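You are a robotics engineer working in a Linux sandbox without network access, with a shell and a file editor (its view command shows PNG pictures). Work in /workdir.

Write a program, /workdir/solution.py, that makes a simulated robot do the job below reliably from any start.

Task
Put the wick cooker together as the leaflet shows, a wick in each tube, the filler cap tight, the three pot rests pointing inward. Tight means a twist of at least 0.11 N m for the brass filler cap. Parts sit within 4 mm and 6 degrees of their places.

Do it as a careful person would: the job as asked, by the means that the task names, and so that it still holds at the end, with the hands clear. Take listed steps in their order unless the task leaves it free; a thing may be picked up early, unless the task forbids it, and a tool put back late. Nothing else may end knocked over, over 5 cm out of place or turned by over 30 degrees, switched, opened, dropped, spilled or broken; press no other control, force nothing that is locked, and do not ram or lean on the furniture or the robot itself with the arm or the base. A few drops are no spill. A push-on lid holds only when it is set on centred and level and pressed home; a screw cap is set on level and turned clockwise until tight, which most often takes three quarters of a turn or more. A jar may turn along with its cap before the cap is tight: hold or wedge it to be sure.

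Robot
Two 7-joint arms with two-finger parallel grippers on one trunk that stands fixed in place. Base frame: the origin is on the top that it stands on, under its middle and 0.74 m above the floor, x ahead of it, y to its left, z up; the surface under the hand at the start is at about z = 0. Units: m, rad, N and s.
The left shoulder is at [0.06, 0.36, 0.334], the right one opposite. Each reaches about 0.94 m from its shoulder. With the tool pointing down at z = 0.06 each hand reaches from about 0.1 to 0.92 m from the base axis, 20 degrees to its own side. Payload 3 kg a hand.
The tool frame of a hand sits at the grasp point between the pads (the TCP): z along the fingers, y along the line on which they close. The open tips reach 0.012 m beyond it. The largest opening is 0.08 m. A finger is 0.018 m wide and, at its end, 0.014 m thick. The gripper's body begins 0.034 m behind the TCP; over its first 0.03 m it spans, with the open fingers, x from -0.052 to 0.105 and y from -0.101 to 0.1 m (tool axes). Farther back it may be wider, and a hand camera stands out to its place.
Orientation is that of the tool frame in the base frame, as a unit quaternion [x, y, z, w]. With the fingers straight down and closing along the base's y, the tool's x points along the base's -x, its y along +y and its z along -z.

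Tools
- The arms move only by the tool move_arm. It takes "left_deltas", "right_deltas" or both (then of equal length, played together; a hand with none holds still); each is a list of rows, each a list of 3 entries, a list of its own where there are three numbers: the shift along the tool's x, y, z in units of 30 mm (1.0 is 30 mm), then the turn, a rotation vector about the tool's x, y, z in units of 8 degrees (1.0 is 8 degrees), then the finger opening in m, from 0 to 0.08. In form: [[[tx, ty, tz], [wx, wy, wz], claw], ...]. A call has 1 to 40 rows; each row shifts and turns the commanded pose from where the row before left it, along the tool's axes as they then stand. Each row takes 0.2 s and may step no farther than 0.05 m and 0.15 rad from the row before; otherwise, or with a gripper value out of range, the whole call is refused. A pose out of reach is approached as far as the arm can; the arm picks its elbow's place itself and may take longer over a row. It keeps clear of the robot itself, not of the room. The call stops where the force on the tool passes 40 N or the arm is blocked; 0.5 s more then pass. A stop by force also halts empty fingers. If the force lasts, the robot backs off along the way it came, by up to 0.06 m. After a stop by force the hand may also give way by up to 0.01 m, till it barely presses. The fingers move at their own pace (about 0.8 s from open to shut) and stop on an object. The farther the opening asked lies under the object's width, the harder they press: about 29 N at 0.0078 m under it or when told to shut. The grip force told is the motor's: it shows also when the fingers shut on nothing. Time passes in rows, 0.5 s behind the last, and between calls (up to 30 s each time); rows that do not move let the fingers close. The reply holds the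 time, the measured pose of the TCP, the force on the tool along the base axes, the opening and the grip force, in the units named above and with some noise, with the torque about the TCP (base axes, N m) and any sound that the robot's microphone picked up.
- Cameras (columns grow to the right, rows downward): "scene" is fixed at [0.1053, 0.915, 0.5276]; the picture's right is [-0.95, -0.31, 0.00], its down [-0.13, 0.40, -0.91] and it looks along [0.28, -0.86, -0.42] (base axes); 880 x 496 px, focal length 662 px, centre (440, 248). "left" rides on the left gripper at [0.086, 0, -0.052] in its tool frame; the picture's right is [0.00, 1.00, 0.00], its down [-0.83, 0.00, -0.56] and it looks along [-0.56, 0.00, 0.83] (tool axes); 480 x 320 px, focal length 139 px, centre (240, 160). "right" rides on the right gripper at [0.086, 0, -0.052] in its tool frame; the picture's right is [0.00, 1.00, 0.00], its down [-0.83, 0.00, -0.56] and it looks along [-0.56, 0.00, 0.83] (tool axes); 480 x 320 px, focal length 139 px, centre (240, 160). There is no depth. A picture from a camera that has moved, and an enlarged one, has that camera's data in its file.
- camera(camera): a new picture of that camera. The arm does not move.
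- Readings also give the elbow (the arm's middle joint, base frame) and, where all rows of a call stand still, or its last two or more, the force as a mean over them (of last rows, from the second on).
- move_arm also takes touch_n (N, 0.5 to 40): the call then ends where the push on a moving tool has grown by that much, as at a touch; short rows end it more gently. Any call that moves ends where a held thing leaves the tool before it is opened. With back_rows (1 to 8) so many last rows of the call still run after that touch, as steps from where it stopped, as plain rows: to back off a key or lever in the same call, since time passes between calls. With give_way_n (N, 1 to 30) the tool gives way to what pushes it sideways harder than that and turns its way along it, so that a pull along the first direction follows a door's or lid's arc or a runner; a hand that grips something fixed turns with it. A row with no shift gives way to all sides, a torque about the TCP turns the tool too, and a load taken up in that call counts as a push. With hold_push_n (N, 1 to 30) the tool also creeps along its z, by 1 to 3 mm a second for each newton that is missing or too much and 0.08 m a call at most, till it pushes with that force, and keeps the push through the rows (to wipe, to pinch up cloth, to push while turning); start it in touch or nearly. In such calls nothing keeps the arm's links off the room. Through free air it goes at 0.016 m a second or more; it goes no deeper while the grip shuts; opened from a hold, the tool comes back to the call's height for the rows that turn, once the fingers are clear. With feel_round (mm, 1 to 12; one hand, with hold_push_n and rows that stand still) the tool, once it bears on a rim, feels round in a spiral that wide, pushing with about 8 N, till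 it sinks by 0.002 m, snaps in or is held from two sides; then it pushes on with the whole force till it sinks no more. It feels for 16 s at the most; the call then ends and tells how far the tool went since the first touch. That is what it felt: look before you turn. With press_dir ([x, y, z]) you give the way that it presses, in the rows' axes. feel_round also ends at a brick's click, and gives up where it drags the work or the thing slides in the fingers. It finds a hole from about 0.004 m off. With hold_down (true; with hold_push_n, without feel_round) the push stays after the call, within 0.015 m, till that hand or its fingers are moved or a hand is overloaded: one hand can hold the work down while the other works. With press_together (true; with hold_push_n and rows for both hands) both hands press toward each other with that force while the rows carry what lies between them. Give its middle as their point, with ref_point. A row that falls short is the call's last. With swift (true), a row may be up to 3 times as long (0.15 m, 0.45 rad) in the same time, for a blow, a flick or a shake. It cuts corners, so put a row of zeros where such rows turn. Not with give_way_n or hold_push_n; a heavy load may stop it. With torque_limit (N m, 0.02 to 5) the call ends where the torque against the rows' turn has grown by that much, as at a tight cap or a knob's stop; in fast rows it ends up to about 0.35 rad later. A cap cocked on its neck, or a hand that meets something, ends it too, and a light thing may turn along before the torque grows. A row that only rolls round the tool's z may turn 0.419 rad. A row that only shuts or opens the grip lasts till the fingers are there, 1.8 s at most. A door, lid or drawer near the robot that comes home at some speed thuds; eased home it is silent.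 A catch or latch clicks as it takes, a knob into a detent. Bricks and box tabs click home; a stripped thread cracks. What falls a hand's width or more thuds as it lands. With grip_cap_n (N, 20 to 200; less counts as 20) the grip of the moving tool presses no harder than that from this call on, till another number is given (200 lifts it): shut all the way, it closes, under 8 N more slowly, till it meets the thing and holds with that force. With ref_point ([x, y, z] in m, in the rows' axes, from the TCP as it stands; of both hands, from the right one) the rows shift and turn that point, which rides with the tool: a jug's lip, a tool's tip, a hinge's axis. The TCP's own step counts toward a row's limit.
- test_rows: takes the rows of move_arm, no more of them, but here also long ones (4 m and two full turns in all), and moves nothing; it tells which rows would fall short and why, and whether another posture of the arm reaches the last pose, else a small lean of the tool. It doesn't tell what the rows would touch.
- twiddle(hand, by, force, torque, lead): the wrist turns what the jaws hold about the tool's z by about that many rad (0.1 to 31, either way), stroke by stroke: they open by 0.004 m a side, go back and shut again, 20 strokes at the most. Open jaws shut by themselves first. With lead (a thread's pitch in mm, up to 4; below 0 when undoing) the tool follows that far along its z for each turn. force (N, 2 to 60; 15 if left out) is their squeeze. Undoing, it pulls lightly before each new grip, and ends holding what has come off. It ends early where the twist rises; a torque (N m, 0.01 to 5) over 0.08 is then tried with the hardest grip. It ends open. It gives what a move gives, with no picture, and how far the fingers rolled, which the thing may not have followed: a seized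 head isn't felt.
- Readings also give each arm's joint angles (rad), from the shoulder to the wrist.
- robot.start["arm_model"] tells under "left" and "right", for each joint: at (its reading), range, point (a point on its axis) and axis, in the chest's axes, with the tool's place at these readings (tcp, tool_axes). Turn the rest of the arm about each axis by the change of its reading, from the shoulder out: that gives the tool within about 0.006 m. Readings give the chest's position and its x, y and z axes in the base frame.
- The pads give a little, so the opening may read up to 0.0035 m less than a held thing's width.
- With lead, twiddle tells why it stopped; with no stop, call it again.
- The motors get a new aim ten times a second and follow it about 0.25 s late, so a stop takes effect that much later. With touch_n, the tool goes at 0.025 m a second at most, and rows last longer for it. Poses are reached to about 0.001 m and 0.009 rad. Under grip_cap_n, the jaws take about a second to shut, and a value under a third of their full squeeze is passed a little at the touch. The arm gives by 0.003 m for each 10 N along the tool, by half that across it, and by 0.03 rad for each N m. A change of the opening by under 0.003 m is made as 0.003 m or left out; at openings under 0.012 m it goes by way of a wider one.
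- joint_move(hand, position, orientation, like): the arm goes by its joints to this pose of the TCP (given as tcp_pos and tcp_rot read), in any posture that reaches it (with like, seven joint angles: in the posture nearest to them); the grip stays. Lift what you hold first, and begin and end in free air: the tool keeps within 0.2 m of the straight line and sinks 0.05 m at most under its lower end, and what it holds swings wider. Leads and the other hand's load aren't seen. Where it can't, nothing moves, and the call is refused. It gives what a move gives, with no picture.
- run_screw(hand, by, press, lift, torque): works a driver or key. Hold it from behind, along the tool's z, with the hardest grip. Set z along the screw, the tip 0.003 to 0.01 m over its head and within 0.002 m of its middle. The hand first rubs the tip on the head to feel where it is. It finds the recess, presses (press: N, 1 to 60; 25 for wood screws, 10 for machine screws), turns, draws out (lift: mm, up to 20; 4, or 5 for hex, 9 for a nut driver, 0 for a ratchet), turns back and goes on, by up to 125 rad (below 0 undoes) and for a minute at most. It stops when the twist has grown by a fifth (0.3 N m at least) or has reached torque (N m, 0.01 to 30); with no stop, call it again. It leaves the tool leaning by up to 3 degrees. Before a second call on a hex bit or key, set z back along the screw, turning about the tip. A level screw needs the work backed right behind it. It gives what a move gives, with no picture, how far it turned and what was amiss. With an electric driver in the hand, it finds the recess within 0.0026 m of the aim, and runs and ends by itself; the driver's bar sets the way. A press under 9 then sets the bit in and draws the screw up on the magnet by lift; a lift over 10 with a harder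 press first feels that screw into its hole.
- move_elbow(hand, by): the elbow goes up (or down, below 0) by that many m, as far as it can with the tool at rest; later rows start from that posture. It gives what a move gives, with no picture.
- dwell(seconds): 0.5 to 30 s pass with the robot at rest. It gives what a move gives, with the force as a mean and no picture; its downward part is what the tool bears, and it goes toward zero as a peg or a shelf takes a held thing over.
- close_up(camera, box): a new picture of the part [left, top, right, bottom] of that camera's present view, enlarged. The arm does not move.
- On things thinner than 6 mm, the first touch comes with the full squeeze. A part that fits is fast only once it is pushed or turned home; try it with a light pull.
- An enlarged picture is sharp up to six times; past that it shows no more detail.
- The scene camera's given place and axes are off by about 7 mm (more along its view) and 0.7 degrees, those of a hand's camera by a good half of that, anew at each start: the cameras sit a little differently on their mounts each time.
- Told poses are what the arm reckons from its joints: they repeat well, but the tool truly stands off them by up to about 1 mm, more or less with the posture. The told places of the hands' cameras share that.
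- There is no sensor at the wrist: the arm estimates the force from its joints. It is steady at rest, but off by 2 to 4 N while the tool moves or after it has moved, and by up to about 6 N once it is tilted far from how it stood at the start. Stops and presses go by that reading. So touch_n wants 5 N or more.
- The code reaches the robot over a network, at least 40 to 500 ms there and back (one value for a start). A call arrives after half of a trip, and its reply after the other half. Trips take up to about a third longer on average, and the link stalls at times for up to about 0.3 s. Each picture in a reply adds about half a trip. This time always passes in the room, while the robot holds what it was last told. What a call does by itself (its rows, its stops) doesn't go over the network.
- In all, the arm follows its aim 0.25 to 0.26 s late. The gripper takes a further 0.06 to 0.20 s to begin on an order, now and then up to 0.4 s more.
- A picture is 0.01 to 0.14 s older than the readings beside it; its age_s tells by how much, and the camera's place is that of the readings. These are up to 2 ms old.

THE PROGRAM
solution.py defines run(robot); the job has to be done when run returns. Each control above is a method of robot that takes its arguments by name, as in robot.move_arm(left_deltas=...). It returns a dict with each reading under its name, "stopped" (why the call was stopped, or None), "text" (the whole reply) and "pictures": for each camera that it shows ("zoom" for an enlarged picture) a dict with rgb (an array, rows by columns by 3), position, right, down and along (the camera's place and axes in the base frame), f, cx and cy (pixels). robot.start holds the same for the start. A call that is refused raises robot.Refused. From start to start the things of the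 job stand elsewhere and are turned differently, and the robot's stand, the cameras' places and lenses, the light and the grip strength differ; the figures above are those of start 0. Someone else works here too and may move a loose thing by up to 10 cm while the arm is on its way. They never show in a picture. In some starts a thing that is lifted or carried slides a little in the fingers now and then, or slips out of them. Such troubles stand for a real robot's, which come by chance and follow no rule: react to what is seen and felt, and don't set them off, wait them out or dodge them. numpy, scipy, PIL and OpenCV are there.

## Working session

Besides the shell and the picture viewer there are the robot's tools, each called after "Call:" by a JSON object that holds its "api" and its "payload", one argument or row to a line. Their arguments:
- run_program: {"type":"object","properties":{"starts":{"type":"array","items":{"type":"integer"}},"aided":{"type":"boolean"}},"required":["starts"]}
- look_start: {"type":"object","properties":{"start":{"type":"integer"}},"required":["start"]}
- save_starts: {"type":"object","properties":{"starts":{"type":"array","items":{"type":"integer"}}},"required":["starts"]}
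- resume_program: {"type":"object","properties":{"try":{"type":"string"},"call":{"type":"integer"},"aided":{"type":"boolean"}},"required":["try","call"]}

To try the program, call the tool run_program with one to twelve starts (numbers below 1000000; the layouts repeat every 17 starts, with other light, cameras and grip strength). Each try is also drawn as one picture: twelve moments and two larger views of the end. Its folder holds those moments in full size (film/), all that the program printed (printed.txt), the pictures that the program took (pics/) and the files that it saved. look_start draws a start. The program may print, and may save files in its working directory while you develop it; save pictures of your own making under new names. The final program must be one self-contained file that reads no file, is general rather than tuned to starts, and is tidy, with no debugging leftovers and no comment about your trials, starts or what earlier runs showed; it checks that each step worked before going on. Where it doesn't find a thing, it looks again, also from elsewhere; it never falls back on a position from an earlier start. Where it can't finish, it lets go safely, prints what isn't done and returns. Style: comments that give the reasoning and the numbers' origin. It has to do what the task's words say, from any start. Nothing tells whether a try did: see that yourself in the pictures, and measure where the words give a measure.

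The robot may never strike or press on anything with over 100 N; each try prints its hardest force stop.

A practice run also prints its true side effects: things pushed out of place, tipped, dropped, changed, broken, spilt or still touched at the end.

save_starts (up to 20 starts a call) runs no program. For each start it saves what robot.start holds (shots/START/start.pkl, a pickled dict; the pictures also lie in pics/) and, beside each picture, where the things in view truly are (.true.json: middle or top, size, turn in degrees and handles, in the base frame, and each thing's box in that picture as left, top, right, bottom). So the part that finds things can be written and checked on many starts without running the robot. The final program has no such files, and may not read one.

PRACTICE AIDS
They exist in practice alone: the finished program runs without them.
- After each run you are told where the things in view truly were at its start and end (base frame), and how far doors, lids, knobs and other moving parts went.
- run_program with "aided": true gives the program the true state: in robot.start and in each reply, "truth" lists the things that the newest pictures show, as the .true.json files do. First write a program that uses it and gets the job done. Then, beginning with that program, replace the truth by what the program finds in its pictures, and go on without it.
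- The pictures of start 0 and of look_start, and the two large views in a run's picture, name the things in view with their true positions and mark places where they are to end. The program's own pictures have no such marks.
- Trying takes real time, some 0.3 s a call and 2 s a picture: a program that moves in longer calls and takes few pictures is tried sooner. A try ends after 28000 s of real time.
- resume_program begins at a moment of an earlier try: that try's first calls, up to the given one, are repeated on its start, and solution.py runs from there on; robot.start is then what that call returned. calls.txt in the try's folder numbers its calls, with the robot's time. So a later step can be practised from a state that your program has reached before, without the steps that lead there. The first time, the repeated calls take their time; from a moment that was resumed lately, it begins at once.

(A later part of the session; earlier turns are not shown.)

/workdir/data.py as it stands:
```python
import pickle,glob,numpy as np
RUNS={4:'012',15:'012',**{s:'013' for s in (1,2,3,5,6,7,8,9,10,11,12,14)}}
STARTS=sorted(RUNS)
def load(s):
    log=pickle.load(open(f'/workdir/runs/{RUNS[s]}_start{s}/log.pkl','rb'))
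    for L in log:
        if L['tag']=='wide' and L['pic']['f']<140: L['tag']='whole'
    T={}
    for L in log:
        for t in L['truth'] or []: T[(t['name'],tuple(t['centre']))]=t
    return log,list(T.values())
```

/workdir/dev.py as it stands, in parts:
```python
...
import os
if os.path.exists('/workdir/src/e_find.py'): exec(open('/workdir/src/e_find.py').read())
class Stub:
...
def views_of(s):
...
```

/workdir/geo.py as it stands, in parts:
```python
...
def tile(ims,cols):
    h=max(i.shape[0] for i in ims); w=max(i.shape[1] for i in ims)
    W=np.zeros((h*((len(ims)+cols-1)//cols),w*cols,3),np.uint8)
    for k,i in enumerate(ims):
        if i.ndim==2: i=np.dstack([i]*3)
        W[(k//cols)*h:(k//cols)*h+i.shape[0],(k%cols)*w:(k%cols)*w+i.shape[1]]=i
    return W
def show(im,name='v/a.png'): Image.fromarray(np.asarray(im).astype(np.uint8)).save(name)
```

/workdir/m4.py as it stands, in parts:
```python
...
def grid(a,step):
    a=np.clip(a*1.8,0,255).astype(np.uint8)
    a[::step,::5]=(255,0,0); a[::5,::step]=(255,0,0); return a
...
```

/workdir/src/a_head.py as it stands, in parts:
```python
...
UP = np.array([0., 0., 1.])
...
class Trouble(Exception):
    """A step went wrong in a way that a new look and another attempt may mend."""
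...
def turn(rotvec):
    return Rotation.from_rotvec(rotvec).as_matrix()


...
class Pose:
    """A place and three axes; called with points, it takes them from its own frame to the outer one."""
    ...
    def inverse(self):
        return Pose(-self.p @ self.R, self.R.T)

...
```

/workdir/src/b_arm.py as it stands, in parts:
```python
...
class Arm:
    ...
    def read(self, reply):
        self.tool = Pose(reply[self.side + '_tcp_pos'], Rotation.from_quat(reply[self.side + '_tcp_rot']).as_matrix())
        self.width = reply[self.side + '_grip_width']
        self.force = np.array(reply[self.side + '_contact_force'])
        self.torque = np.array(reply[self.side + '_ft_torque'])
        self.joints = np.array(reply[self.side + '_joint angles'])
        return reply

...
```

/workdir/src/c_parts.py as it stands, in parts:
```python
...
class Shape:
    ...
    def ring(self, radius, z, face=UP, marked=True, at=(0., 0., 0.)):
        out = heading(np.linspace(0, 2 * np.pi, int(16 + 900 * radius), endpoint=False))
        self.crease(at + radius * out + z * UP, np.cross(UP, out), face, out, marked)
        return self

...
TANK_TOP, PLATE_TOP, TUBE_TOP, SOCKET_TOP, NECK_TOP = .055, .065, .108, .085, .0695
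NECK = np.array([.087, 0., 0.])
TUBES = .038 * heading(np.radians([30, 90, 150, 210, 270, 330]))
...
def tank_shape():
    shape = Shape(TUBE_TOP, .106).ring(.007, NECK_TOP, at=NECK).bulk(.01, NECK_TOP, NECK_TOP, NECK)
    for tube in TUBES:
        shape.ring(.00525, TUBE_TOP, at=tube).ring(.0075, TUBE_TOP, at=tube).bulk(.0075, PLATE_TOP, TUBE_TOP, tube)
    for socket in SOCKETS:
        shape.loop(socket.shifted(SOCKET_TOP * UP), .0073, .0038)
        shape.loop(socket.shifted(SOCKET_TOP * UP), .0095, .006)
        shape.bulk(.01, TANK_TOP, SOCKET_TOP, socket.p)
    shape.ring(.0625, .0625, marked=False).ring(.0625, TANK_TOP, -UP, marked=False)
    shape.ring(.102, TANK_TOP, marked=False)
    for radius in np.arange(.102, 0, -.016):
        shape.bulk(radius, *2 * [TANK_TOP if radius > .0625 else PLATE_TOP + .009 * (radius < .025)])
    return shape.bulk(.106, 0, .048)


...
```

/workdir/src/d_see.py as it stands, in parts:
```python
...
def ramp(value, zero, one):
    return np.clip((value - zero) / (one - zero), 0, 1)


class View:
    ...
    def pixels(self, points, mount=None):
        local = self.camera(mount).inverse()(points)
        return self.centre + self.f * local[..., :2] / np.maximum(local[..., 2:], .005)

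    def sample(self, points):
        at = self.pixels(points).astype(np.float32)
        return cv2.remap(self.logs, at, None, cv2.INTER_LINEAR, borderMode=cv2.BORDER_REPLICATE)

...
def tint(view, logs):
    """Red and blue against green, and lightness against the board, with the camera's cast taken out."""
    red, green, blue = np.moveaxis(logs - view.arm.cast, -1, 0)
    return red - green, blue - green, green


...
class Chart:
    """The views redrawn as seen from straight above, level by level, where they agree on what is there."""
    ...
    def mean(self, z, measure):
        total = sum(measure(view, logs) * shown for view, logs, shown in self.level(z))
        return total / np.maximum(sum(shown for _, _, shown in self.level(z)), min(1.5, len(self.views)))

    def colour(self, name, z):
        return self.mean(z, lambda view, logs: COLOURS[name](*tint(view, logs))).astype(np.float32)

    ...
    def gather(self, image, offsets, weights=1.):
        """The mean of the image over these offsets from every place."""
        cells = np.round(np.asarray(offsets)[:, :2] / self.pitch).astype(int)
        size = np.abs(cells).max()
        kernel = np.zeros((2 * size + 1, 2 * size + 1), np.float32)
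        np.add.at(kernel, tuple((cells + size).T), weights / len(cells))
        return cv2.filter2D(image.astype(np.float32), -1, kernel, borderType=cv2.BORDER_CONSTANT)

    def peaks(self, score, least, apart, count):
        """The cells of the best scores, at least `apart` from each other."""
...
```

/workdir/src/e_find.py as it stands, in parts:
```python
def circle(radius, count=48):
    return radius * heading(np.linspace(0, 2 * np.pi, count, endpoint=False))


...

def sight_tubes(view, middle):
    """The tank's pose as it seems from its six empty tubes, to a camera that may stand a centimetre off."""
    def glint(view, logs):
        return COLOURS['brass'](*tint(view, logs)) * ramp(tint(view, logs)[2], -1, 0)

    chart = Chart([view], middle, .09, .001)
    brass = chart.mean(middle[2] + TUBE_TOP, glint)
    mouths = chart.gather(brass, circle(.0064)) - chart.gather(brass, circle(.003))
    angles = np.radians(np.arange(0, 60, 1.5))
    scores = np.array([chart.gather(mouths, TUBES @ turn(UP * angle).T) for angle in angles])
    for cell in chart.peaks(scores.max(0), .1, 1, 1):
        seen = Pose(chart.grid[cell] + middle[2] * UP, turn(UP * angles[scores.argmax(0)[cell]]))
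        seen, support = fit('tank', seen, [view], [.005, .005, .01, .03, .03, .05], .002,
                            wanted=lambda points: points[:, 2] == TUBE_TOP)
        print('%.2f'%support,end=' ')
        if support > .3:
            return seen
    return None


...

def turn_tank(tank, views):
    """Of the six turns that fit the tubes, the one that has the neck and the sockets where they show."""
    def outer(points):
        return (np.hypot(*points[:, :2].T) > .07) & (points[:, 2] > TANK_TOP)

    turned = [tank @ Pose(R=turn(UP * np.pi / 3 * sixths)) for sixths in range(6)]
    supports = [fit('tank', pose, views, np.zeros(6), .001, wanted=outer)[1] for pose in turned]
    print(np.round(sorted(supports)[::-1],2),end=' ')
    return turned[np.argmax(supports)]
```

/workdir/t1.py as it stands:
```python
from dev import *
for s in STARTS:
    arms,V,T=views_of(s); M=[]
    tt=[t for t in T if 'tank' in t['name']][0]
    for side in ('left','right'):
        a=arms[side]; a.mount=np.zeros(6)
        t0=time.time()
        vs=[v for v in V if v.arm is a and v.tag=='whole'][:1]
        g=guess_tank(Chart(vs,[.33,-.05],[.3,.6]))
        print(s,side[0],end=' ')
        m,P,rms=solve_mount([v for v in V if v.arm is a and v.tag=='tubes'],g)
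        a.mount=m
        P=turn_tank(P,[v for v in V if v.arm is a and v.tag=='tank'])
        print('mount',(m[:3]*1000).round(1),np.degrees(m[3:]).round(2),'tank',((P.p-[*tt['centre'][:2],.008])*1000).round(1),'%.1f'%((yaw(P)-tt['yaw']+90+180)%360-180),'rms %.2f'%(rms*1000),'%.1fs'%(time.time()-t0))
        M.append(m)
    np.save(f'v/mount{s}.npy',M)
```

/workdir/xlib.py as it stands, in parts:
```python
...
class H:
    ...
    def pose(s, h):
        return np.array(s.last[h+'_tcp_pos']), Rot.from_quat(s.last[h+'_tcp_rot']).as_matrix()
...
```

View /workdir/v/a.png

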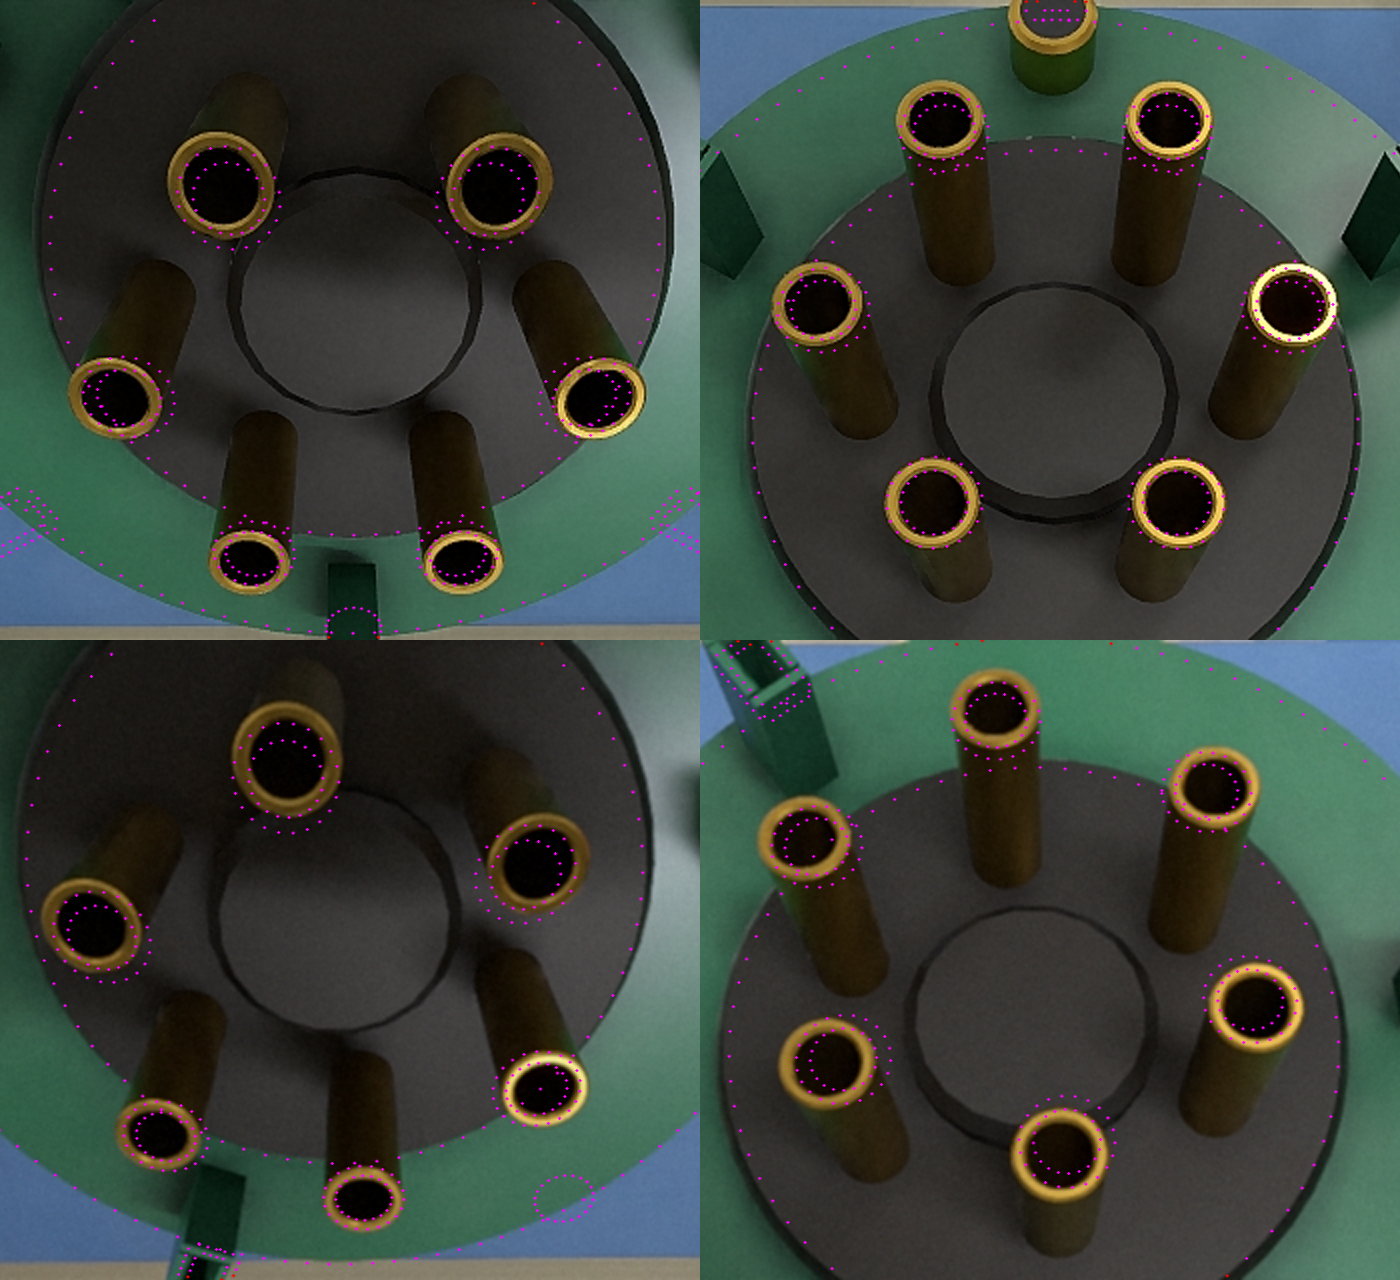

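```bash
cd /workdir; python - <<'E'
s=open('src/e_find.py').read()
a=s.index('def sight_tubes'); b=s.index('def turn_tank')
new='''def tube_mouth(view, near):
    """The middle of the dark hole at `near`: it ends where the light is halfway up to that of the brass rim."""
    rays, radii = circle(1, 24), np.arange(.001, .009, .00005)
    for _ in range(5):
        light = np.exp(view.sample(near + radii[:, None] * rays[:, None])[..., 0])
        rim = radii[(light > (light.max(1) + light.min(1))[:, None] / 2).argmax(1)]
        near = near + 1.6 * np.mean(rim[:, None] * rays, 0)
    return near if rim.std() < .0004 and abs(rim.mean() - TUBE_BORE) < .0008 else None


def sight_tubes(view, middle):
    """Where the empty tubes' mouths seem to lie, to a camera that may stand a centimetre off."""
    def glint(view, logs):
        return COLOURS['brass'](*tint(view, logs)) * ramp(tint(view, logs)[2], -1, 0)

    chart = Chart([view], middle, .09, .001)
    brass = chart.mean(middle[2] + TUBE_TOP, glint)
    rings = cv2.dilate(chart.gather(brass, circle(.0064)) - chart.gather(brass, circle(.003)), np.ones((5, 5)))
    rings = cv2.blur(rings, (3, 3))
    stars = [TUBES @ turn(UP * angle).T for angle in np.radians(np.arange(0, 60, 1.5))]
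    scores = np.array([chart.gather(rings, star) for star in stars])
    for cell in chart.peaks(scores.max(0), .1, 1, 1):
        star = chart.grid[cell] + stars[scores.argmax(0)[cell]] + (middle[2] + TUBE_TOP) * UP
        mouths = [tube_mouth(view, near) for near in star]
        print(sum(m is not None for m in mouths),end=' ')
        return np.array([mouth for mouth in mouths if mouth is not None])
    return np.zeros((0, 3))


def solve_mount(views, middle):
    """The camera's shift and turn on its mount that make all views agree on the tubes, and the tank's pose."""
    seen = [(view, sight_tubes(view, middle)) for view in views]
    seen = [(view, mouths) for view, mouths in seen if len(mouths) == 6]
    if len(seen) < 4:
        raise Trouble('the tubes could not be made out')
    spoke = seen[0][1][0] - seen[0][1].mean(0)
    first = Pose(middle, turn(UP * (np.arctan2(spoke[1], spoke[0]) - np.pi / 6)))
    sightings = []
    for view, mouths in seen:
        order = np.argmax(TUBES @ first.R.T @ (mouths - mouths.mean(0)).T, 1)
        sightings.append((view, view.pixels(mouths[order])))

    def placed(x):
        return Pose(first.p + x[6:9], first.R @ turn(UP * x[9]))

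    def misses(x):
        mouths = placed(x)(TUBES + TUBE_TOP * UP)
        off = [(view.pixels(mouths, x[:6]) - pixels) * .15 / view.f / .0002 for view, pixels in sightings]
        return np.r_[np.ravel(off), x[:3] / .01, x[3:6] / .02, x[8] / .002]

    result = least_squares(misses, np.zeros(10), x_scale=.001)
    return result.x[:6], placed(result.x), .0002 * result.fun[:-7].std()


'''
open('src/e_find.py','w').write(s[:a]+new+s[b:])
s=open('src/c_parts.py').read()
s=s.replace("NECK = np.array","TUBE_BORE = .00525\nNECK = np.array").replace("shape.ring(.00525,","shape.ring(TUBE_BORE,")
open('src/c_parts.py','w').write(s)
E
python t1.py
```

```text
1 l 6 6 6 6 6 [0.68 0.58 0.58 0.13 0.1  0.08] mount [ 2.4 -1.4  3.6] [-0.2   0.16 -0.29] tank [-1.6 -1.2 -0.5] -0.4 rms 0.15 0.6s
1 r 6 6 6 6 6 [0.83 0.7  0.7  0.15 0.1  0.09] mount [ 3.4  2.9 -4.3] [ 0.27  0.12 -0.09] tank [-0.5 -0.4  0.3] -0.2 rms 0.11 0.6s
2 l 6 6 6 6 6 [0.75 0.66 0.65 0.12 0.12 0.11] mount [2.6 0.2 2.6] [ 0.59 -0.02 -0.93] tank [ 0.9 -1.2 -0.5] 0.6 rms 0.13 0.5s
2 r 6 6 6 6 6 [0.63 0.55 0.55 0.17 0.16 0.16] mount [3.3 1.6 1.2] [ 0.52  0.32 -0.52] tank [ 0.7 -0.1 -0.2] 0.4 rms 0.11 0.6s
3 l 6 6 6 6 6 [0.7  0.59 0.58 0.1  0.08 0.07] mount [-3.5  3.6 -0.2] [-0.17  0.23 -0.19] tank [ 0.8 -0.5 -0.4] 0.3 rms 0.13 0.6s
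3 r 6 6 6 6 6 [0.87 0.74 0.74 0.23 0.22 0.2 ] mount [-0.4 -0.8  5.6] [ 0.39 -0.19  0.13] tank [0.7 0.5 0.1] 0.0 rms 0.10 0.6s
4 l 6 6 6 6 6 [0.78 0.67 0.67 0.13 0.13 0.12] mount [-7.4  2.4  2.9] [ 0.06 -0.06 -0.34] tank [ 0.8 -1.  -0. ] 0.1 rms 0.08 0.6s
4 r 6 6 6 6 6 [0.46 0.44 0.43 0.2  0.19 0.18] mount [-3.4  1.8 -0.9] [-0.01 -0.29 -0.42] tank [ 0.7  0.2 -0.1] -0.0 rms 0.13 0.6s
5 l 6 6 6 6 6 [0.83 0.71 0.71 0.21 0.17 0.17] mount [-0.3  1.6 -5.5] [0.37 0.1  0.26] tank [ 0.3  2.  -0.4] 0.4 rms 0.08 0.6s
5 r 6 6 6 6 6 [0.55 0.48 0.47 0.16 0.15 0.15] mount [ 1.6  2.2 -2.8] [ 0.34 -0.33  0.27] tank [-0.   0.6  0.3] -0.2 rms 0.08 0.6s
6 l 6 6 6 6 6 [0.84 0.72 0.72 0.14 0.11 0.11] mount [-1.8  1.2  3.2] [ 0.31 -0.16  0.41] tank [-0.5  0.7 -0.1] -0.2 rms 0.08 0.6s
6 r 6 6 6 6 6 [0.67 0.6  0.59 0.19 0.18 0.18] mount [ 2.2 -1.5  5.7] [ 0.08 -0.39  0.58] tank [-0.   0.   0.2] -0.2 rms 0.15 0.6s
7 l 6 6 6 6 6 [0.77 0.64 0.64 0.14 0.11 0.11] mount [ 1.3  3.1 -3. ] [-0.29 -0.29 -0.57] tank [-0.8 -0.2 -0.1] -0.5 rms 0.06 0.6s
7 r 6 6 6 6 6 [0.76 0.65 0.64 0.13 0.12 0.12] mount [2.9 6.9 0. ] [ 0.22 -0.31 -0.64] tank [-0.3  0.5  0.4] -0.3 rms 0.07 0.6s
8 l 6 6 6 6 6 [0.79 0.66 0.66 0.2  0.16 0.16] mount [-1.9 -2.5  7.3] [-0.05  0.4   0.24] tank [ 1.2 -0.5  0. ] -0.1 rms 0.06 0.6s
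8 r 6 6 6 6 6 [0.82 0.69 0.69 0.19 0.18 0.17] mount [-0.6  1.4  6.6] [ 0.08 -0.3   0.25] tank [0.6 0.1 0.3] -0.1 rms 0.13 0.6s
9 l 6 6 6 6 6 [0.89 0.78 0.75 0.15 0.15 0.14] mount [0.8 2.2 0.4] [ 0.68 -0.48 -0.12] tank [-0.   0.6 -0.2] -0.7 rms 0.10 0.6s
9 r 6 6 6 6 6 [0.54 0.47 0.46 0.18 0.15 0.14] mount [3.5 2.2 8.6] [ 0.43 -0.36  0.96] tank [-0.3  0.3  0. ] -0.9 rms 0.11 0.5s
10 l 6 6 6 6 6 [0.74 0.64 0.63 0.21 0.2  0.19] mount [ 0.3 -0.2  0.6] [-0.15 -0.26 -0.2 ] tank [-0.9  0.9 -0.4] 0.1 rms 0.07 0.5s
10 r 6 6 6 6 6 [0.45 0.42 0.41 0.15 0.14 0.12] mount [ 5.  -0.5 -5.2] [ 0.2  -0.42  0.47] tank [-0.8  0.3 -0. ] -0.1 rms 0.11 0.5s
11 l 6 6 6 6 6 [0.74 0.64 0.64 0.14 0.13 0.12] mount [ 1.  -2.6 -4. ] [-0.17  0.1   0.59] tank [-1.1 -0.7  0.2] -0.5 rms 0.12 0.5s
11 r 6 6 6 6 6 [0.75 0.63 0.62 0.14 0.13 0.12] mount [ 0.3  1.6 -0.1] [ 0.34 -0.12  0.47] tank [-0.3 -0.8 -0.2] -0.6 rms 0.13 0.5s
12 l 6 6 6 6 6 [0.73 0.63 0.63 0.18 0.17 0.15] mount [ 3.1 -0.6  4.1] [-0.05  0.09 -0.61] tank [-0.   1.9 -0.5] 0.1 rms 0.07 0.5s
12 r 6 6 6 6 6 [0.78 0.67 0.67 0.16 0.15 0.15] mount [-6.4 -1.8 -1.4] [-0.41 -0.11  0.33] tank [-0.9  1.1 -0.1] -0.2 rms 0.06 0.5s
14 l 6 6 6 6 6 [0.88 0.76 0.76 0.17 0.15 0.15] mount [ 0.  -2.5  3.8] [-0.21  0.22  1.12] tank [ 0.8 -1.1 -0. ] -1.0 rms 0.13 0.5s
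14 r 6 6 6 6 6 [0.86 0.73 0.73 0.11 0.11 0.11] mount [1.1 1.2 1.9] [ 0.09 -0.33  0.31] tank [0.2 0.7 0.2] -0.6 rms 0.08 0.5s
15 l 6 6 6 6 6 [0.77 0.65 0.64 0.13 0.12 0.12] mount [-5.8  4.2 -5.8] [ 0.23 -0.26  0.56] tank [ 0.9  1.8 -0.2] -0.7 rms 0.10 0.5s
15 r 6 6 6 6 6 [0.73 0.64 0.64 0.2  0.16 0.16] mount [-0.7 -3.   8.9] [ 0.68 -0.11  0.3 ] tank [ 0.1  1.  -0.2] -0.1 rms 0.08 0.5s
```

```bash
cd /workdir; sed -i '/print(sum(m is not None/d' src/e_find.py; cat > t2.py <<'E'
from dev import *
ims=[]
for s in (7,15):
    arms,V,T=views_of(s)
    ims+= [v.rgb[::-1,::-1] for v in V if v.tag=='survey']
    print([(t['name'],t['centre'],t['yaw']) for t in T if s==7])
show(tile(ims,3))
E
python t2.py
```

```text
Traceback (most recent call last):
  File "/workdir/t2.py", line 6, in <module>
    print([(t['name'],t['centre'],t['yaw']) for t in T if s==7])
                                  ~^^^^^^^
KeyError: 'yaw'
```

View /workdir/v/a.png

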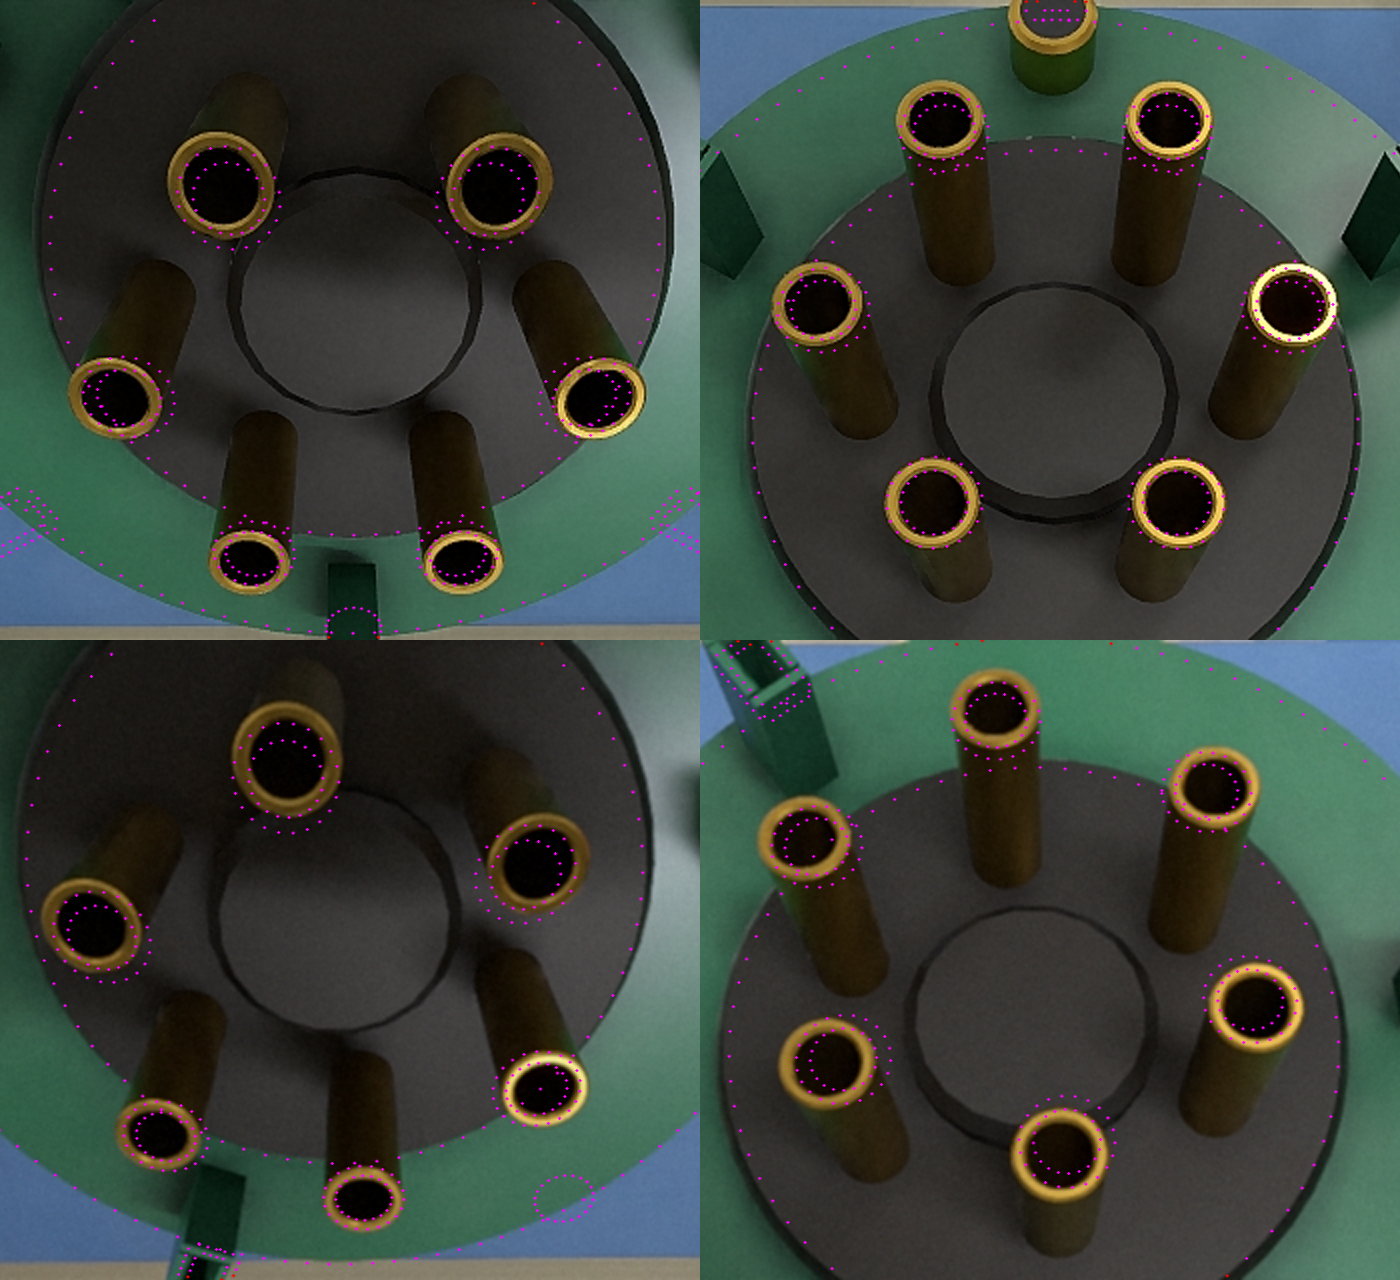

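```bash
cd /workdir; cat > t2.py <<'E'
from dev import *
ims=[]
for s in (7,15):
    arms,V,T=views_of(s)
    ims+= [v.rgb[::-1,::-1] for v in V if v.tag=='survey']
    if s==7:
        for t in T: print({k:v for k,v in t.items() if k!='box'})
show(tile(ims,3))
E
python t2.py | cut -c1-200 | awk 'NR<=20'
```

```text
{'name': 'green fuel tank', 'centre': [0.372, 0.008, 0.062], 'size': [0.212, 0.212, 0.108], 'yaw': 102.0, 'tilt': 0, 'foot_top_z': [0.008, 0.116]}
{'name': 'cotton wick', 'centre': [0.243, -0.15, 0.041], 'size': [0.009, 0.009, 0.066], 'yaw': -89.0, 'tilt': 0, 'foot_top_z': [0.008, 0.074]}
{'name': 'cotton wick', 'centre': [0.244, -0.198, 0.041], 'size': [0.009, 0.009, 0.066], 'yaw': -89.0, 'tilt': 0, 'foot_top_z': [0.008, 0.074]}
{'name': 'cotton wick', 'centre': [0.244, -0.246, 0.041], 'size': [0.009, 0.009, 0.066], 'yaw': -89.0, 'tilt': 0, 'foot_top_z': [0.008, 0.074]}
{'name': 'cotton wick', 'centre': [0.293, -0.15, 0.041], 'size': [0.009, 0.009, 0.066], 'yaw': -89.0, 'tilt': 0, 'foot_top_z': [0.008, 0.074]}
{'name': 'cotton wick', 'centre': [0.294, -0.198, 0.041], 'size': [0.009, 0.009, 0.066], 'yaw': -89.0, 'tilt': 0, 'foot_top_z': [0.008, 0.074]}
{'name': 'cotton wick', 'centre': [0.294, -0.246, 0.041], 'size': [0.009, 0.009, 0.066], 'yaw': -89.0, 'tilt': 0, 'foot_top_z': [0.008, 0.074]}
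{'name': 'narrow burner sleeve', 'centre': [0.305, 0.336, 0.051], 'size': [0.058, 0.058, 0.085], 'yaw': 153.0, 'tilt': 0, 'foot_top_z': [0.008, 0.093]}
{'name': 'wide burner sleeve', 'centre': [0.18, 0.219, 0.049], 'size': [0.099, 0.099, 0.085], 'yaw': 67.0, 'tilt': 7, 'foot_top_z': [-0.002, 0.099]}
{'name': 'wind shield', 'centre': [0.426, 0.303, 0.054], 'size': [0.133, 0.133, 0.092], 'yaw': 94.0, 'tilt': 0, 'foot_top_z': [0.008, 0.1]}
{'name': 'flame spreader', 'centre': [0.288, -0.348, 0.019], 'size': [0.06, 0.06, 0.026], 'yaw': 10.0, 'tilt': 16, 'foot_top_z': [-0.003, 0.041]}
{'name': 'iron pot rest', 'centre': [0.429, -0.143, 0.072], 'size': [0.046, 0.005, 0.128], 'yaw': 1.0, 'tilt': 1, 'foot_top_z': [0.007, 0.136]}
{'name': 'iron pot rest', 'centre': [0.43, -0.193, 0.072], 'size': [0.046, 0.005, 0.128], 'yaw': 1.0, 'tilt': 1, 'foot_top_z': [0.007, 0.136]}
{'name': 'iron pot rest', 'centre': [0.431, -0.243, 0.072], 'size': [0.046, 0.005, 0.128], 'yaw': 1.0, 'tilt': 1, 'foot_top_z': [0.007, 0.136]}
{'name': 'brass filler cap', 'centre': [0.478, -0.275, 0.016], 'size': [0.027, 0.027, 0.016], 'yaw': 179.0, 'tilt': 0, 'foot_top_z': [0.008, 0.024]}
{'name': 'blue napkin', 'centre': [0.461, -0.438, 0.018], 'corners': [[0.342, -0.411, 0.001], [0.466, -0.563, 0.001], [0.564, -0.469, 0.023], [0.464, -0.369, 0.008]], 'top_z': 0.058, 'own_corners': [[
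{'name': 'orange t-shirt', 'centre': [0.326, 0.529, 0.046], 'corners': [[0.224, 0.434, 0.015], [0.421, 0.449, 0.005], [0.444, 0.575, 0.01], [0.24, 0.616, 0.068]], 'top_z': 0.141, 'own_corners': [[0.28
{'name': 'blue work board', 'centre': [0.351, 0.021, 0.018], 'size': [0.72, 0.3, 0.036], 'yaw': -89.0, 'tilt': 0, 'foot_top_z': [0.0, 0.036]}
{'name': 'leaflet', 'centre': [0.625, 0.109, 0.133], 'size': [0.42, 0.193, 0.265], 'yaw': -89.0, 'tilt': 0, 'foot_top_z': [0.0, 0.265]}
```

View /workdir/v/a.png

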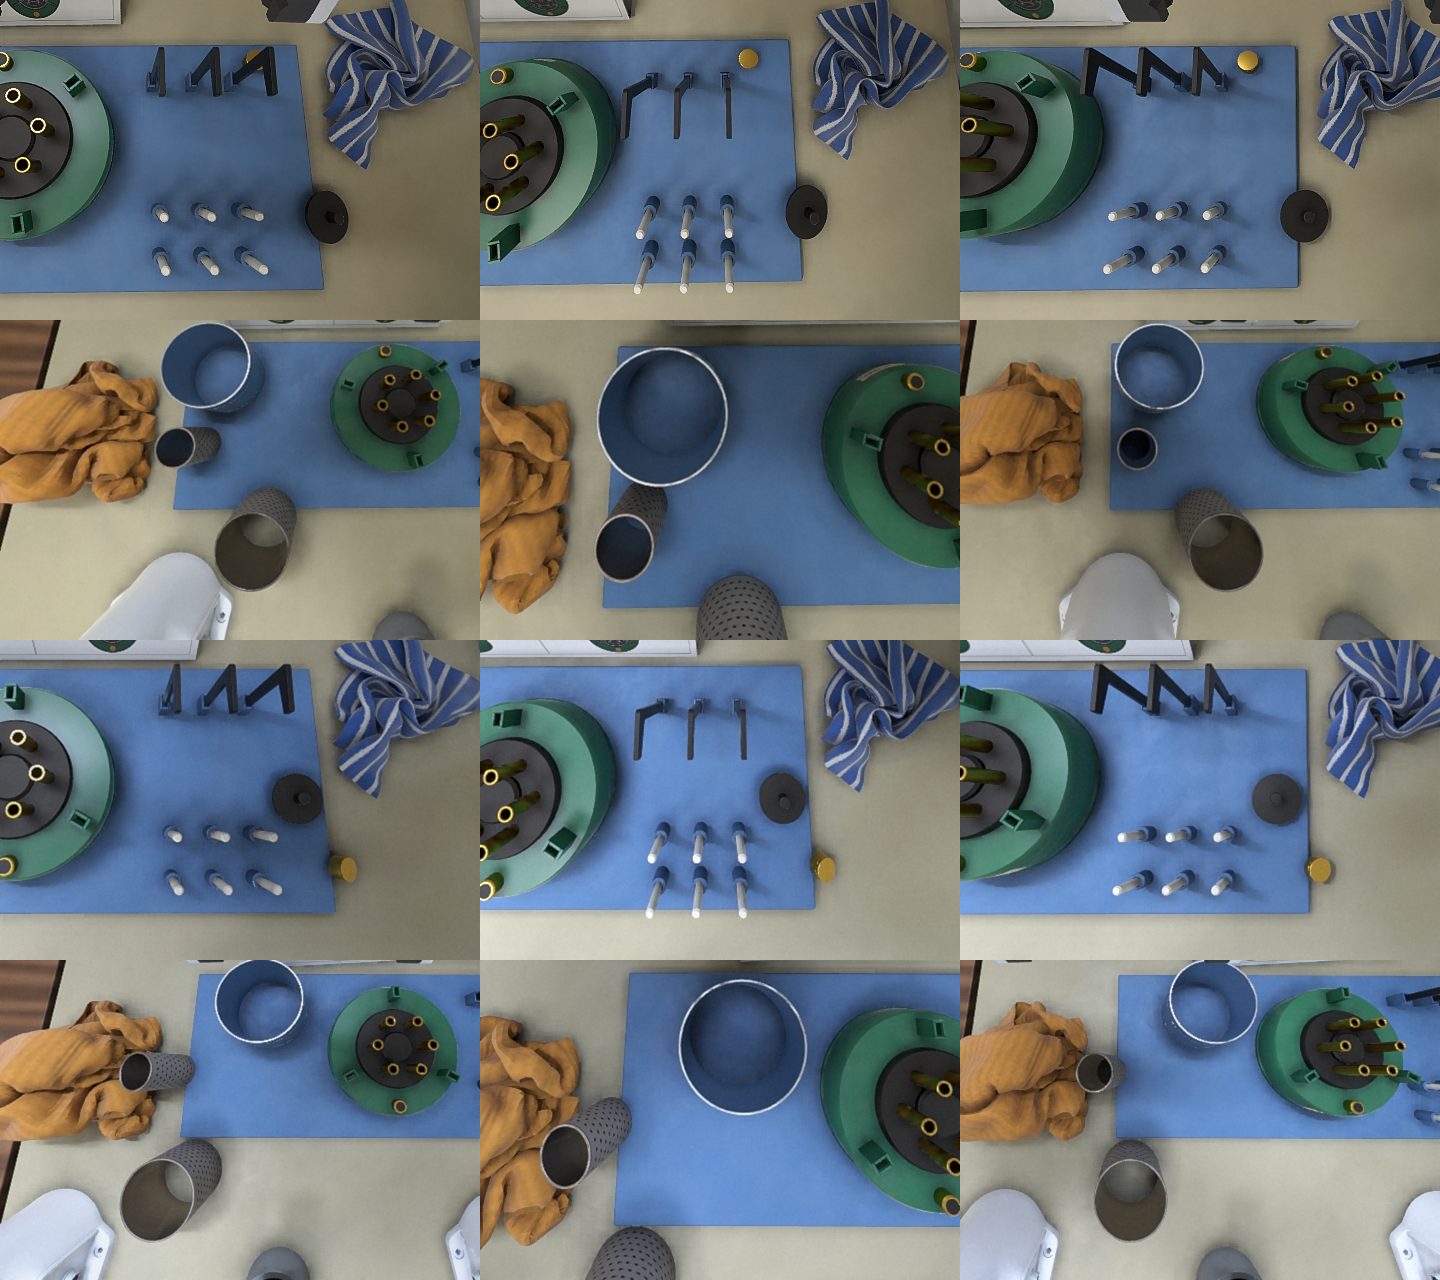

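```bash
cd /workdir; cat > src/e_find2.py <<'E'


def disc(radius):
    return np.r_[circle(radius, 16), circle(radius / 2, 8)]


def blob_score(chart, colour, levels, inside, outside):
    """How well a patch of this colour stands out at every one of these heights."""
    images = [chart.colour(colour, z) for z in levels]
    return np.mean([chart.gather(image, inside) - chart.gather(image, outside) for image in images], 0)


def rim_score(chart, radius, z):
    """How much of a circle of this radius is drawn by edges that run along it."""
    grain, around = chart.grain(z), circle(radius, 120)
    twice = np.exp(2j * np.arctan2(around[:, 1], around[:, 0]))
    score = chart.gather(grain.real, around, twice.real) + chart.gather(grain.imag, around, twice.imag)
    return cv2.GaussianBlur(score, (0, 0), .002 / chart.pitch)


def guesses(kind, chart, count):
    """Rough upright poses for a part of this kind, the likeliest first."""
    shape = SHAPES[kind]
    top, yaws = BOARD_TOP + shape.height, [0.]
    if kind == 'cap':
        scores = [blob_score(chart, 'brass', [top - .004], disc(.009), circle(.021))]
    elif kind == 'spreader':
        scores = [blob_score(chart, 'iron', [.018], disc(.023), circle(.038))]
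    elif kind == 'wick':
        scores = [blob_score(chart, 'cotton', top - np.array([.003, .013, .023]), disc(.003), circle(.009))]
    elif kind == 'rest':
        leg = blob_score(chart, 'iron', top - np.array([.03, .05, .07]), disc(.003), circle(.014))
        yaws = np.radians(np.arange(0, 360, 10))
        arm = np.arange(0, .04, .002)[:, None] * [1, 0, 0]
        flanks = np.r_[arm + [0, .01, 0], arm - [0, .01, 0], [[.05, 0, 0]] * 8, [[-.016, 0, 0]] * 8]
        scores = [(leg + blob_score(chart, 'iron', [top - .004], arm @ spin.T, flanks @ spin.T)) / 2
                  for spin in turn(yaws[:, None] * UP)]
    else:
        scores = [np.max([rim_score(chart, shape.radius - .0013, top + z) for z in (-.008, -.002, .004)], 0)]
    scores = np.array(scores)
    for cell in chart.peaks(scores.max(0), .08, .025, count):
        yield Pose(chart.grid[cell] + BOARD_TOP * UP, turn(UP * yaws[scores[:, cell[0], cell[1]].argmax()])), scores.max(0)[cell]
E
cat >> dev.py <<'E'
exec(open('/workdir/src/e_find2.py').read())
NAME={'cap':'filler cap','spreader':'spreader','wick':'cotton wick','rest':'pot rest','narrow':'narrow','wide':'wide','shield':'shield','tank':'tank'}
def truths(T,kind): return [t for t in T if NAME[kind] in t['name']]
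def mid(kind,P): return P([.017,0,.064] if kind=='rest' else [0,0,SHAPES[kind].height/2])
def err(T,kind,P):
    t=min(truths(T,kind),key=lambda t:np.linalg.norm(t['centre']-mid(kind,P)))
    return (mid(kind,P)-t['centre'])*1000,t
E
cat > t3.py <<'E'
from dev import *
for s in STARTS:
    arms,V,T=views_of(s); t0=time.time()
    out='%2d'%s
    for side,kinds in (('right',('cap','spreader','wick','rest')),('left',('narrow','wide','shield'))):
        vs=[v for v in V if v.arm.side==side and v.tag=='survey']
        ch=Chart(vs,[.3,0],[.3,.62])
        for k in kinds:
            n={'wick':6,'rest':3}.get(k,1)
            G=list(guesses(k,ch,n+3))
            good=[(np.linalg.norm(err(T,k,P)[0][:2])<(8 if n>1 else 16),sc) for P,sc in G]
            out+=' | %s %d/%d %.2f/%.2f'%(k[:4],sum(g for g,_ in good),n,min([sc for g,sc in good if g]+[9]),max([sc for g,sc in good if not g]+[0]))
    print(out,'%.1fs'%(time.time()-t0))
E
python t3.py
```

```text
 1 | cap 1/1 0.88/0.40 | spre 1/1 0.84/0.24 | wick 6/6 0.72/0.40 | rest 3/3 0.36/0.39 | narr 1/1 0.75/0.27 | wide 1/1 0.42/0.36 | shie 1/1 0.77/0.30 2.5s
 2 | cap 1/1 0.93/0.51 | spre 1/1 0.96/0.40 | wick 6/6 0.70/0.34 | rest 4/3 0.47/0.42 | narr 1/1 0.77/0.29 | wide 1/1 0.66/0.34 | shie 1/1 0.77/0.34 2.1s
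 3 | cap 1/1 1.00/0.39 | spre 1/1 1.00/0.45 | wick 6/6 0.70/0.40 | rest 5/3 0.44/0.43 | narr 1/1 0.60/0.28 | wide 1/1 0.72/0.35 | shie 1/1 0.82/0.33 2.0s
 4 | cap 1/1 1.00/0.61 | spre 1/1 0.98/0.38 | wick 6/6 0.67/0.38 | rest 4/3 0.41/0.43 | narr 1/1 0.50/0.31 | wide 1/1 0.64/0.34 | shie 1/1 0.80/0.33 2.1s
 5 | cap 1/1 0.99/0.55 | spre 1/1 0.96/0.35 | wick 6/6 0.70/0.35 | rest 5/3 0.41/0.42 | narr 1/1 0.76/0.28 | wide 1/1 0.82/0.34 | shie 1/1 0.71/0.30 2.2s
 6 | cap 1/1 1.00/0.51 | spre 1/1 0.93/0.29 | wick 6/6 0.72/0.33 | rest 4/3 0.35/0.40 | narr 1/1 0.71/0.27 | wide 1/1 0.30/0.34 | shie 1/1 0.80/0.32 2.1s
 7 | cap 1/1 0.75/0.40 | spre 1/1 0.98/0.36 | wick 6/6 0.70/0.29 | rest 5/3 0.45/0.41 | narr 1/1 0.79/0.30 | wide 1/1 0.61/0.36 | shie 1/1 0.84/0.31 2.2s
 8 | cap 1/1 0.81/0.40 | spre 1/1 1.00/0.51 | wick 6/6 0.70/0.36 | rest 5/3 0.50/0.46 | narr 1/1 0.72/0.29 | wide 1/1 0.72/0.33 | shie 1/1 0.72/0.32 2.1s
 9 | cap 1/1 0.96/0.41 | spre 1/1 0.93/0.32 | wick 6/6 0.70/0.40 | rest 4/3 0.37/0.43 | narr 1/1 0.78/0.28 | wide 1/1 0.76/0.34 | shie 1/1 0.78/0.33 2.2s
10 | cap 1/1 1.00/0.64 | spre 1/1 0.99/0.49 | wick 6/6 0.68/0.34 | rest 6/3 0.45/0.00 | narr 1/1 0.75/0.27 | wide 1/1 0.46/0.32 | shie 1/1 0.85/0.30 2.3s
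11 | cap 1/1 1.00/0.38 | spre 1/1 0.96/0.29 | wick 6/6 0.70/0.33 | rest 3/3 0.34/0.40 | narr 1/1 0.73/0.29 | wide 1/1 0.81/0.36 | shie 1/1 0.81/0.35 2.3s
12 | cap 1/1 1.00/0.35 | spre 1/1 0.96/0.47 | wick 6/6 0.75/0.39 | rest 4/3 0.40/0.42 | narr 1/1 0.53/0.29 | wide 1/1 0.77/0.37 | shie 1/1 0.84/0.32 2.3s
14 | cap 1/1 1.00/0.44 | spre 1/1 0.96/0.33 | wick 6/6 0.70/0.38 | rest 5/3 0.47/0.46 | narr 1/1 0.66/0.27 | wide 1/1 0.73/0.33 | shie 1/1 0.72/0.34 2.3s
15 | cap 1/1 1.00/0.52 | spre 1/1 0.93/0.23 | wick 6/6 0.68/0.34 | rest 4/3 0.33/0.39 | narr 1/1 0.57/0.30 | wide 1/1 0.74/0.33 | shie 1/1 0.79/0.33 2.3s
```

```bash
cd /workdir; python - <<'E'
s=open('src/e_find2.py').read()
s=s.replace("images = [chart.colour(colour, z) for z in levels]","images = [chart.colour(colour, z)**2 for z in levels]")
s+='''

# How far (rad) each kind may lean: what stands across the board's edge is tilted, the rest is in holders.
LEAN = {'cap': .5, 'spreader': .25, 'narrow': .2, 'wide': .15, 'shield': .1, 'wick': .02, 'rest': .02}


def locate(kind, guess, views, reach=.006):
    """The best fit near a rough pose, tried from several tilts so that a leaning part is not missed."""
    lean = LEAN[kind]
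    pivot = Pose(guess((SHAPES[kind].height if kind != 'spreader' else .01) * UP))
    tilts = np.r_[[[0., 0., 0.]], circle(lean, 6)] if lean > .05 else np.zeros((1, 3))
    slack = [.005, .005, .004, lean / 2 + .01, lean / 2 + .01, .15 * (kind == 'rest')]
    fits = [fit(kind, pivot @ Pose(R=turn(tilt)) @ pivot.inverse() @ guess, views, slack, reach, pivot) for tilt in tilts]
    return max(fits, key=lambda result: result[1])
'''
open('src/e_find2.py','w').write(s)
E
cat > t3.py <<'E'
from dev import *
for s in STARTS:
    arms,V,T=views_of(s); t0=time.time()
    out='%2d'%s
    for side,kinds in (('right',('cap','spreader','wick','rest')),('left',('narrow','wide','shield'))):
        vs=[v for v in V if v.arm.side==side and v.tag=='survey']
        ch=Chart(vs,[.3,0],[.3,.62])
        for k in kinds:
            n={'wick':6,'rest':3}.get(k,1)
            G=[locate(k,P,vs)+(sc,) for P,sc in guesses(k,ch,n+3)]
            good=[(np.linalg.norm(err(T,k,P)[0])<4,su,sc) for P,su,sc in G]
            out+=' | %s %d/%d %.2f/%.2f %.2f/%.2f'%(k[:2],sum(g[0] for g in good),n,min([sc for g,su,sc in good if g]+[9]),max([sc for g,su,sc in good if not g]+[0]),min([su for g,su,sc in good if g]+[9]),max([su for g,su,sc in good if not g]+[0]))
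    print(out.replace('0.','.'),'%.1fs'%(time.time()-t0))
E
python t3.py
```

```text
 1 | ca 1/1 .80/.27 .72/.53 | sp 1/1 .74/.25 .92/.25 | wi 6/6 .89/.42 .77/.53 | re 3/3 .30/.29 .31/.37 | na 1/1 .75/.27 .69/.44 | wi 1/1 .42/.36 .84/.40 | sh 1/1 .77/.30 .68/.38 7.0s
 2 | ca 1/1 .88/.38 .75/.54 | sp 1/1 .93/.30 .75/.46 | wi 6/6 .86/.45 .71/.32 | re 4/3 .43/.44 .27/.36 | na 1/1 .77/.29 .74/.50 | wi 1/1 .66/.34 .73/.43 | sh 1/1 .77/.34 .74/.34 7.1s
 3 | ca 1/1 1.00/.28 .91/.63 | sp 1/1 1.00/.38 .96/.51 | wi 6/6 .76/.28 .80/.52 | re 4/3 .43/.49 .33/.41 | na 1/1 .60/.28 .64/.52 | wi 1/1 .72/.35 .72/.36 | sh 1/1 .82/.33 .77/.32 7.4s
 4 | ca 1/1 1.00/.45 .92/.61 | sp 1/1 .96/.28 .79/.52 | wi 6/6 .85/.40 .74/.32 | re 4/3 .38/.46 .32/.39 | na 1/1 .50/.31 .79/.53 | wi 1/1 .64/.34 .77/.36 | sh 1/1 .80/.33 .89/.35 7.8s
 5 | ca 1/1 .99/.39 .66/.60 | sp 1/1 .93/.27 .66/.51 | wi 6/6 .85/.35 .70/.31 | re 4/3 .34/.44 .27/.40 | na 1/1 .76/.28 .80/.59 | wi 1/1 .82/.34 .84/.47 | sh 1/1 .71/.30 .87/.36 8.2s
 6 | ca 1/1 1.00/.35 .94/.57 | sp 1/1 .87/.21 .91/.51 | wi 6/6 .89/.39 .77/.29 | re 4/3 .25/.35 .36/.38 | na 1/1 .71/.27 .81/.57 | wi 1/1 .30/.34 .90/.43 | sh 1/1 .80/.32 .89/.45 7.8s
 7 | ca 1/1 .58/.23 .86/.56 | sp 1/1 .97/.31 .97/.46 | wi 6/6 .85/.39 .78/.44 | re 4/3 .42/.43 .34/.39 | na 1/1 .79/.30 .87/.53 | wi 1/1 .61/.36 .75/.40 | sh 1/1 .84/.31 .90/.41 7.7s
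 8 | ca 1/1 .67/.25 .83/.60 | sp 1/1 1.00/.47 .93/.52 | wi 6/6 .68/.46 .78/.44 | re 5/3 .48/.48 .37/.32 | na 1/1 .72/.29 .85/.60 | wi 1/1 .72/.33 .82/.45 | sh 1/1 .72/.32 .93/.39 7.9s
 9 | ca 1/1 .92/.26 .75/.62 | sp 1/1 .87/.24 .78/.52 | wi 6/6 .87/.45 .69/.30 | re 3/3 .29/.42 .26/.44 | na 1/1 .78/.28 .88/.52 | wi 1/1 .76/.34 .76/.50 | sh 1/1 .78/.33 .90/.36 8.0s
10 | ca 1/1 .99/.55 .63/.47 | sp 1/1 1.00/.47 .84/.47 | wi 6/6 .82/.31 .75/.38 | re 5/3 .48/.48 .28/.34 | na 1/1 .75/.27 .76/.56 | wi 1/1 .46/.32 .75/.53 | sh 1/1 .85/.30 .84/.47 8.1s
11 | ca 1/1 1.00/.21 .82/.45 | sp 1/1 .95/.26 .67/.41 | wi 6/6 .86/.40 .70/.56 | re 2/3 .25/.36 .26/.41 | na 1/1 .73/.29 .61/.52 | wi 1/1 .81/.36 .74/.42 | sh 1/1 .81/.35 .72/.36 8.1s
12 | ca 1/1 1.00/.23 .90/.56 | sp 0/1 9.00/.92 9.00/.61 | wi 6/6 .86/.41 .78/.51 | re 4/3 .31/.41 .31/.36 | na 1/1 .53/.29 .72/.52 | wi 1/1 .77/.37 .80/.43 | sh 1/1 .84/.32 .84/.38 7.1s
14 | ca 1/1 1.00/.34 .91/.58 | sp 1/1 .95/.27 .72/.48 | wi 6/6 .77/.32 .73/.44 | re 4/3 .47/.47 .32/.39 | na 1/1 .66/.27 .74/.58 | wi 1/1 .73/.33 .79/.44 | sh 1/1 .72/.34 .76/.36 7.0s
15 | ca 1/1 1.00/.38 .86/.58 | sp 1/1 .88/.20 .56/.25 | wi 6/6 .86/.40 .76/.38 | re 4/3 .22/.32 .33/.38 | na 0/1 9.00/.57 9.00/.69 | wi 0/1 9.00/.74 9.00/.64 | sh 1/1 .79/.33 .69/.37 7.8s
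```

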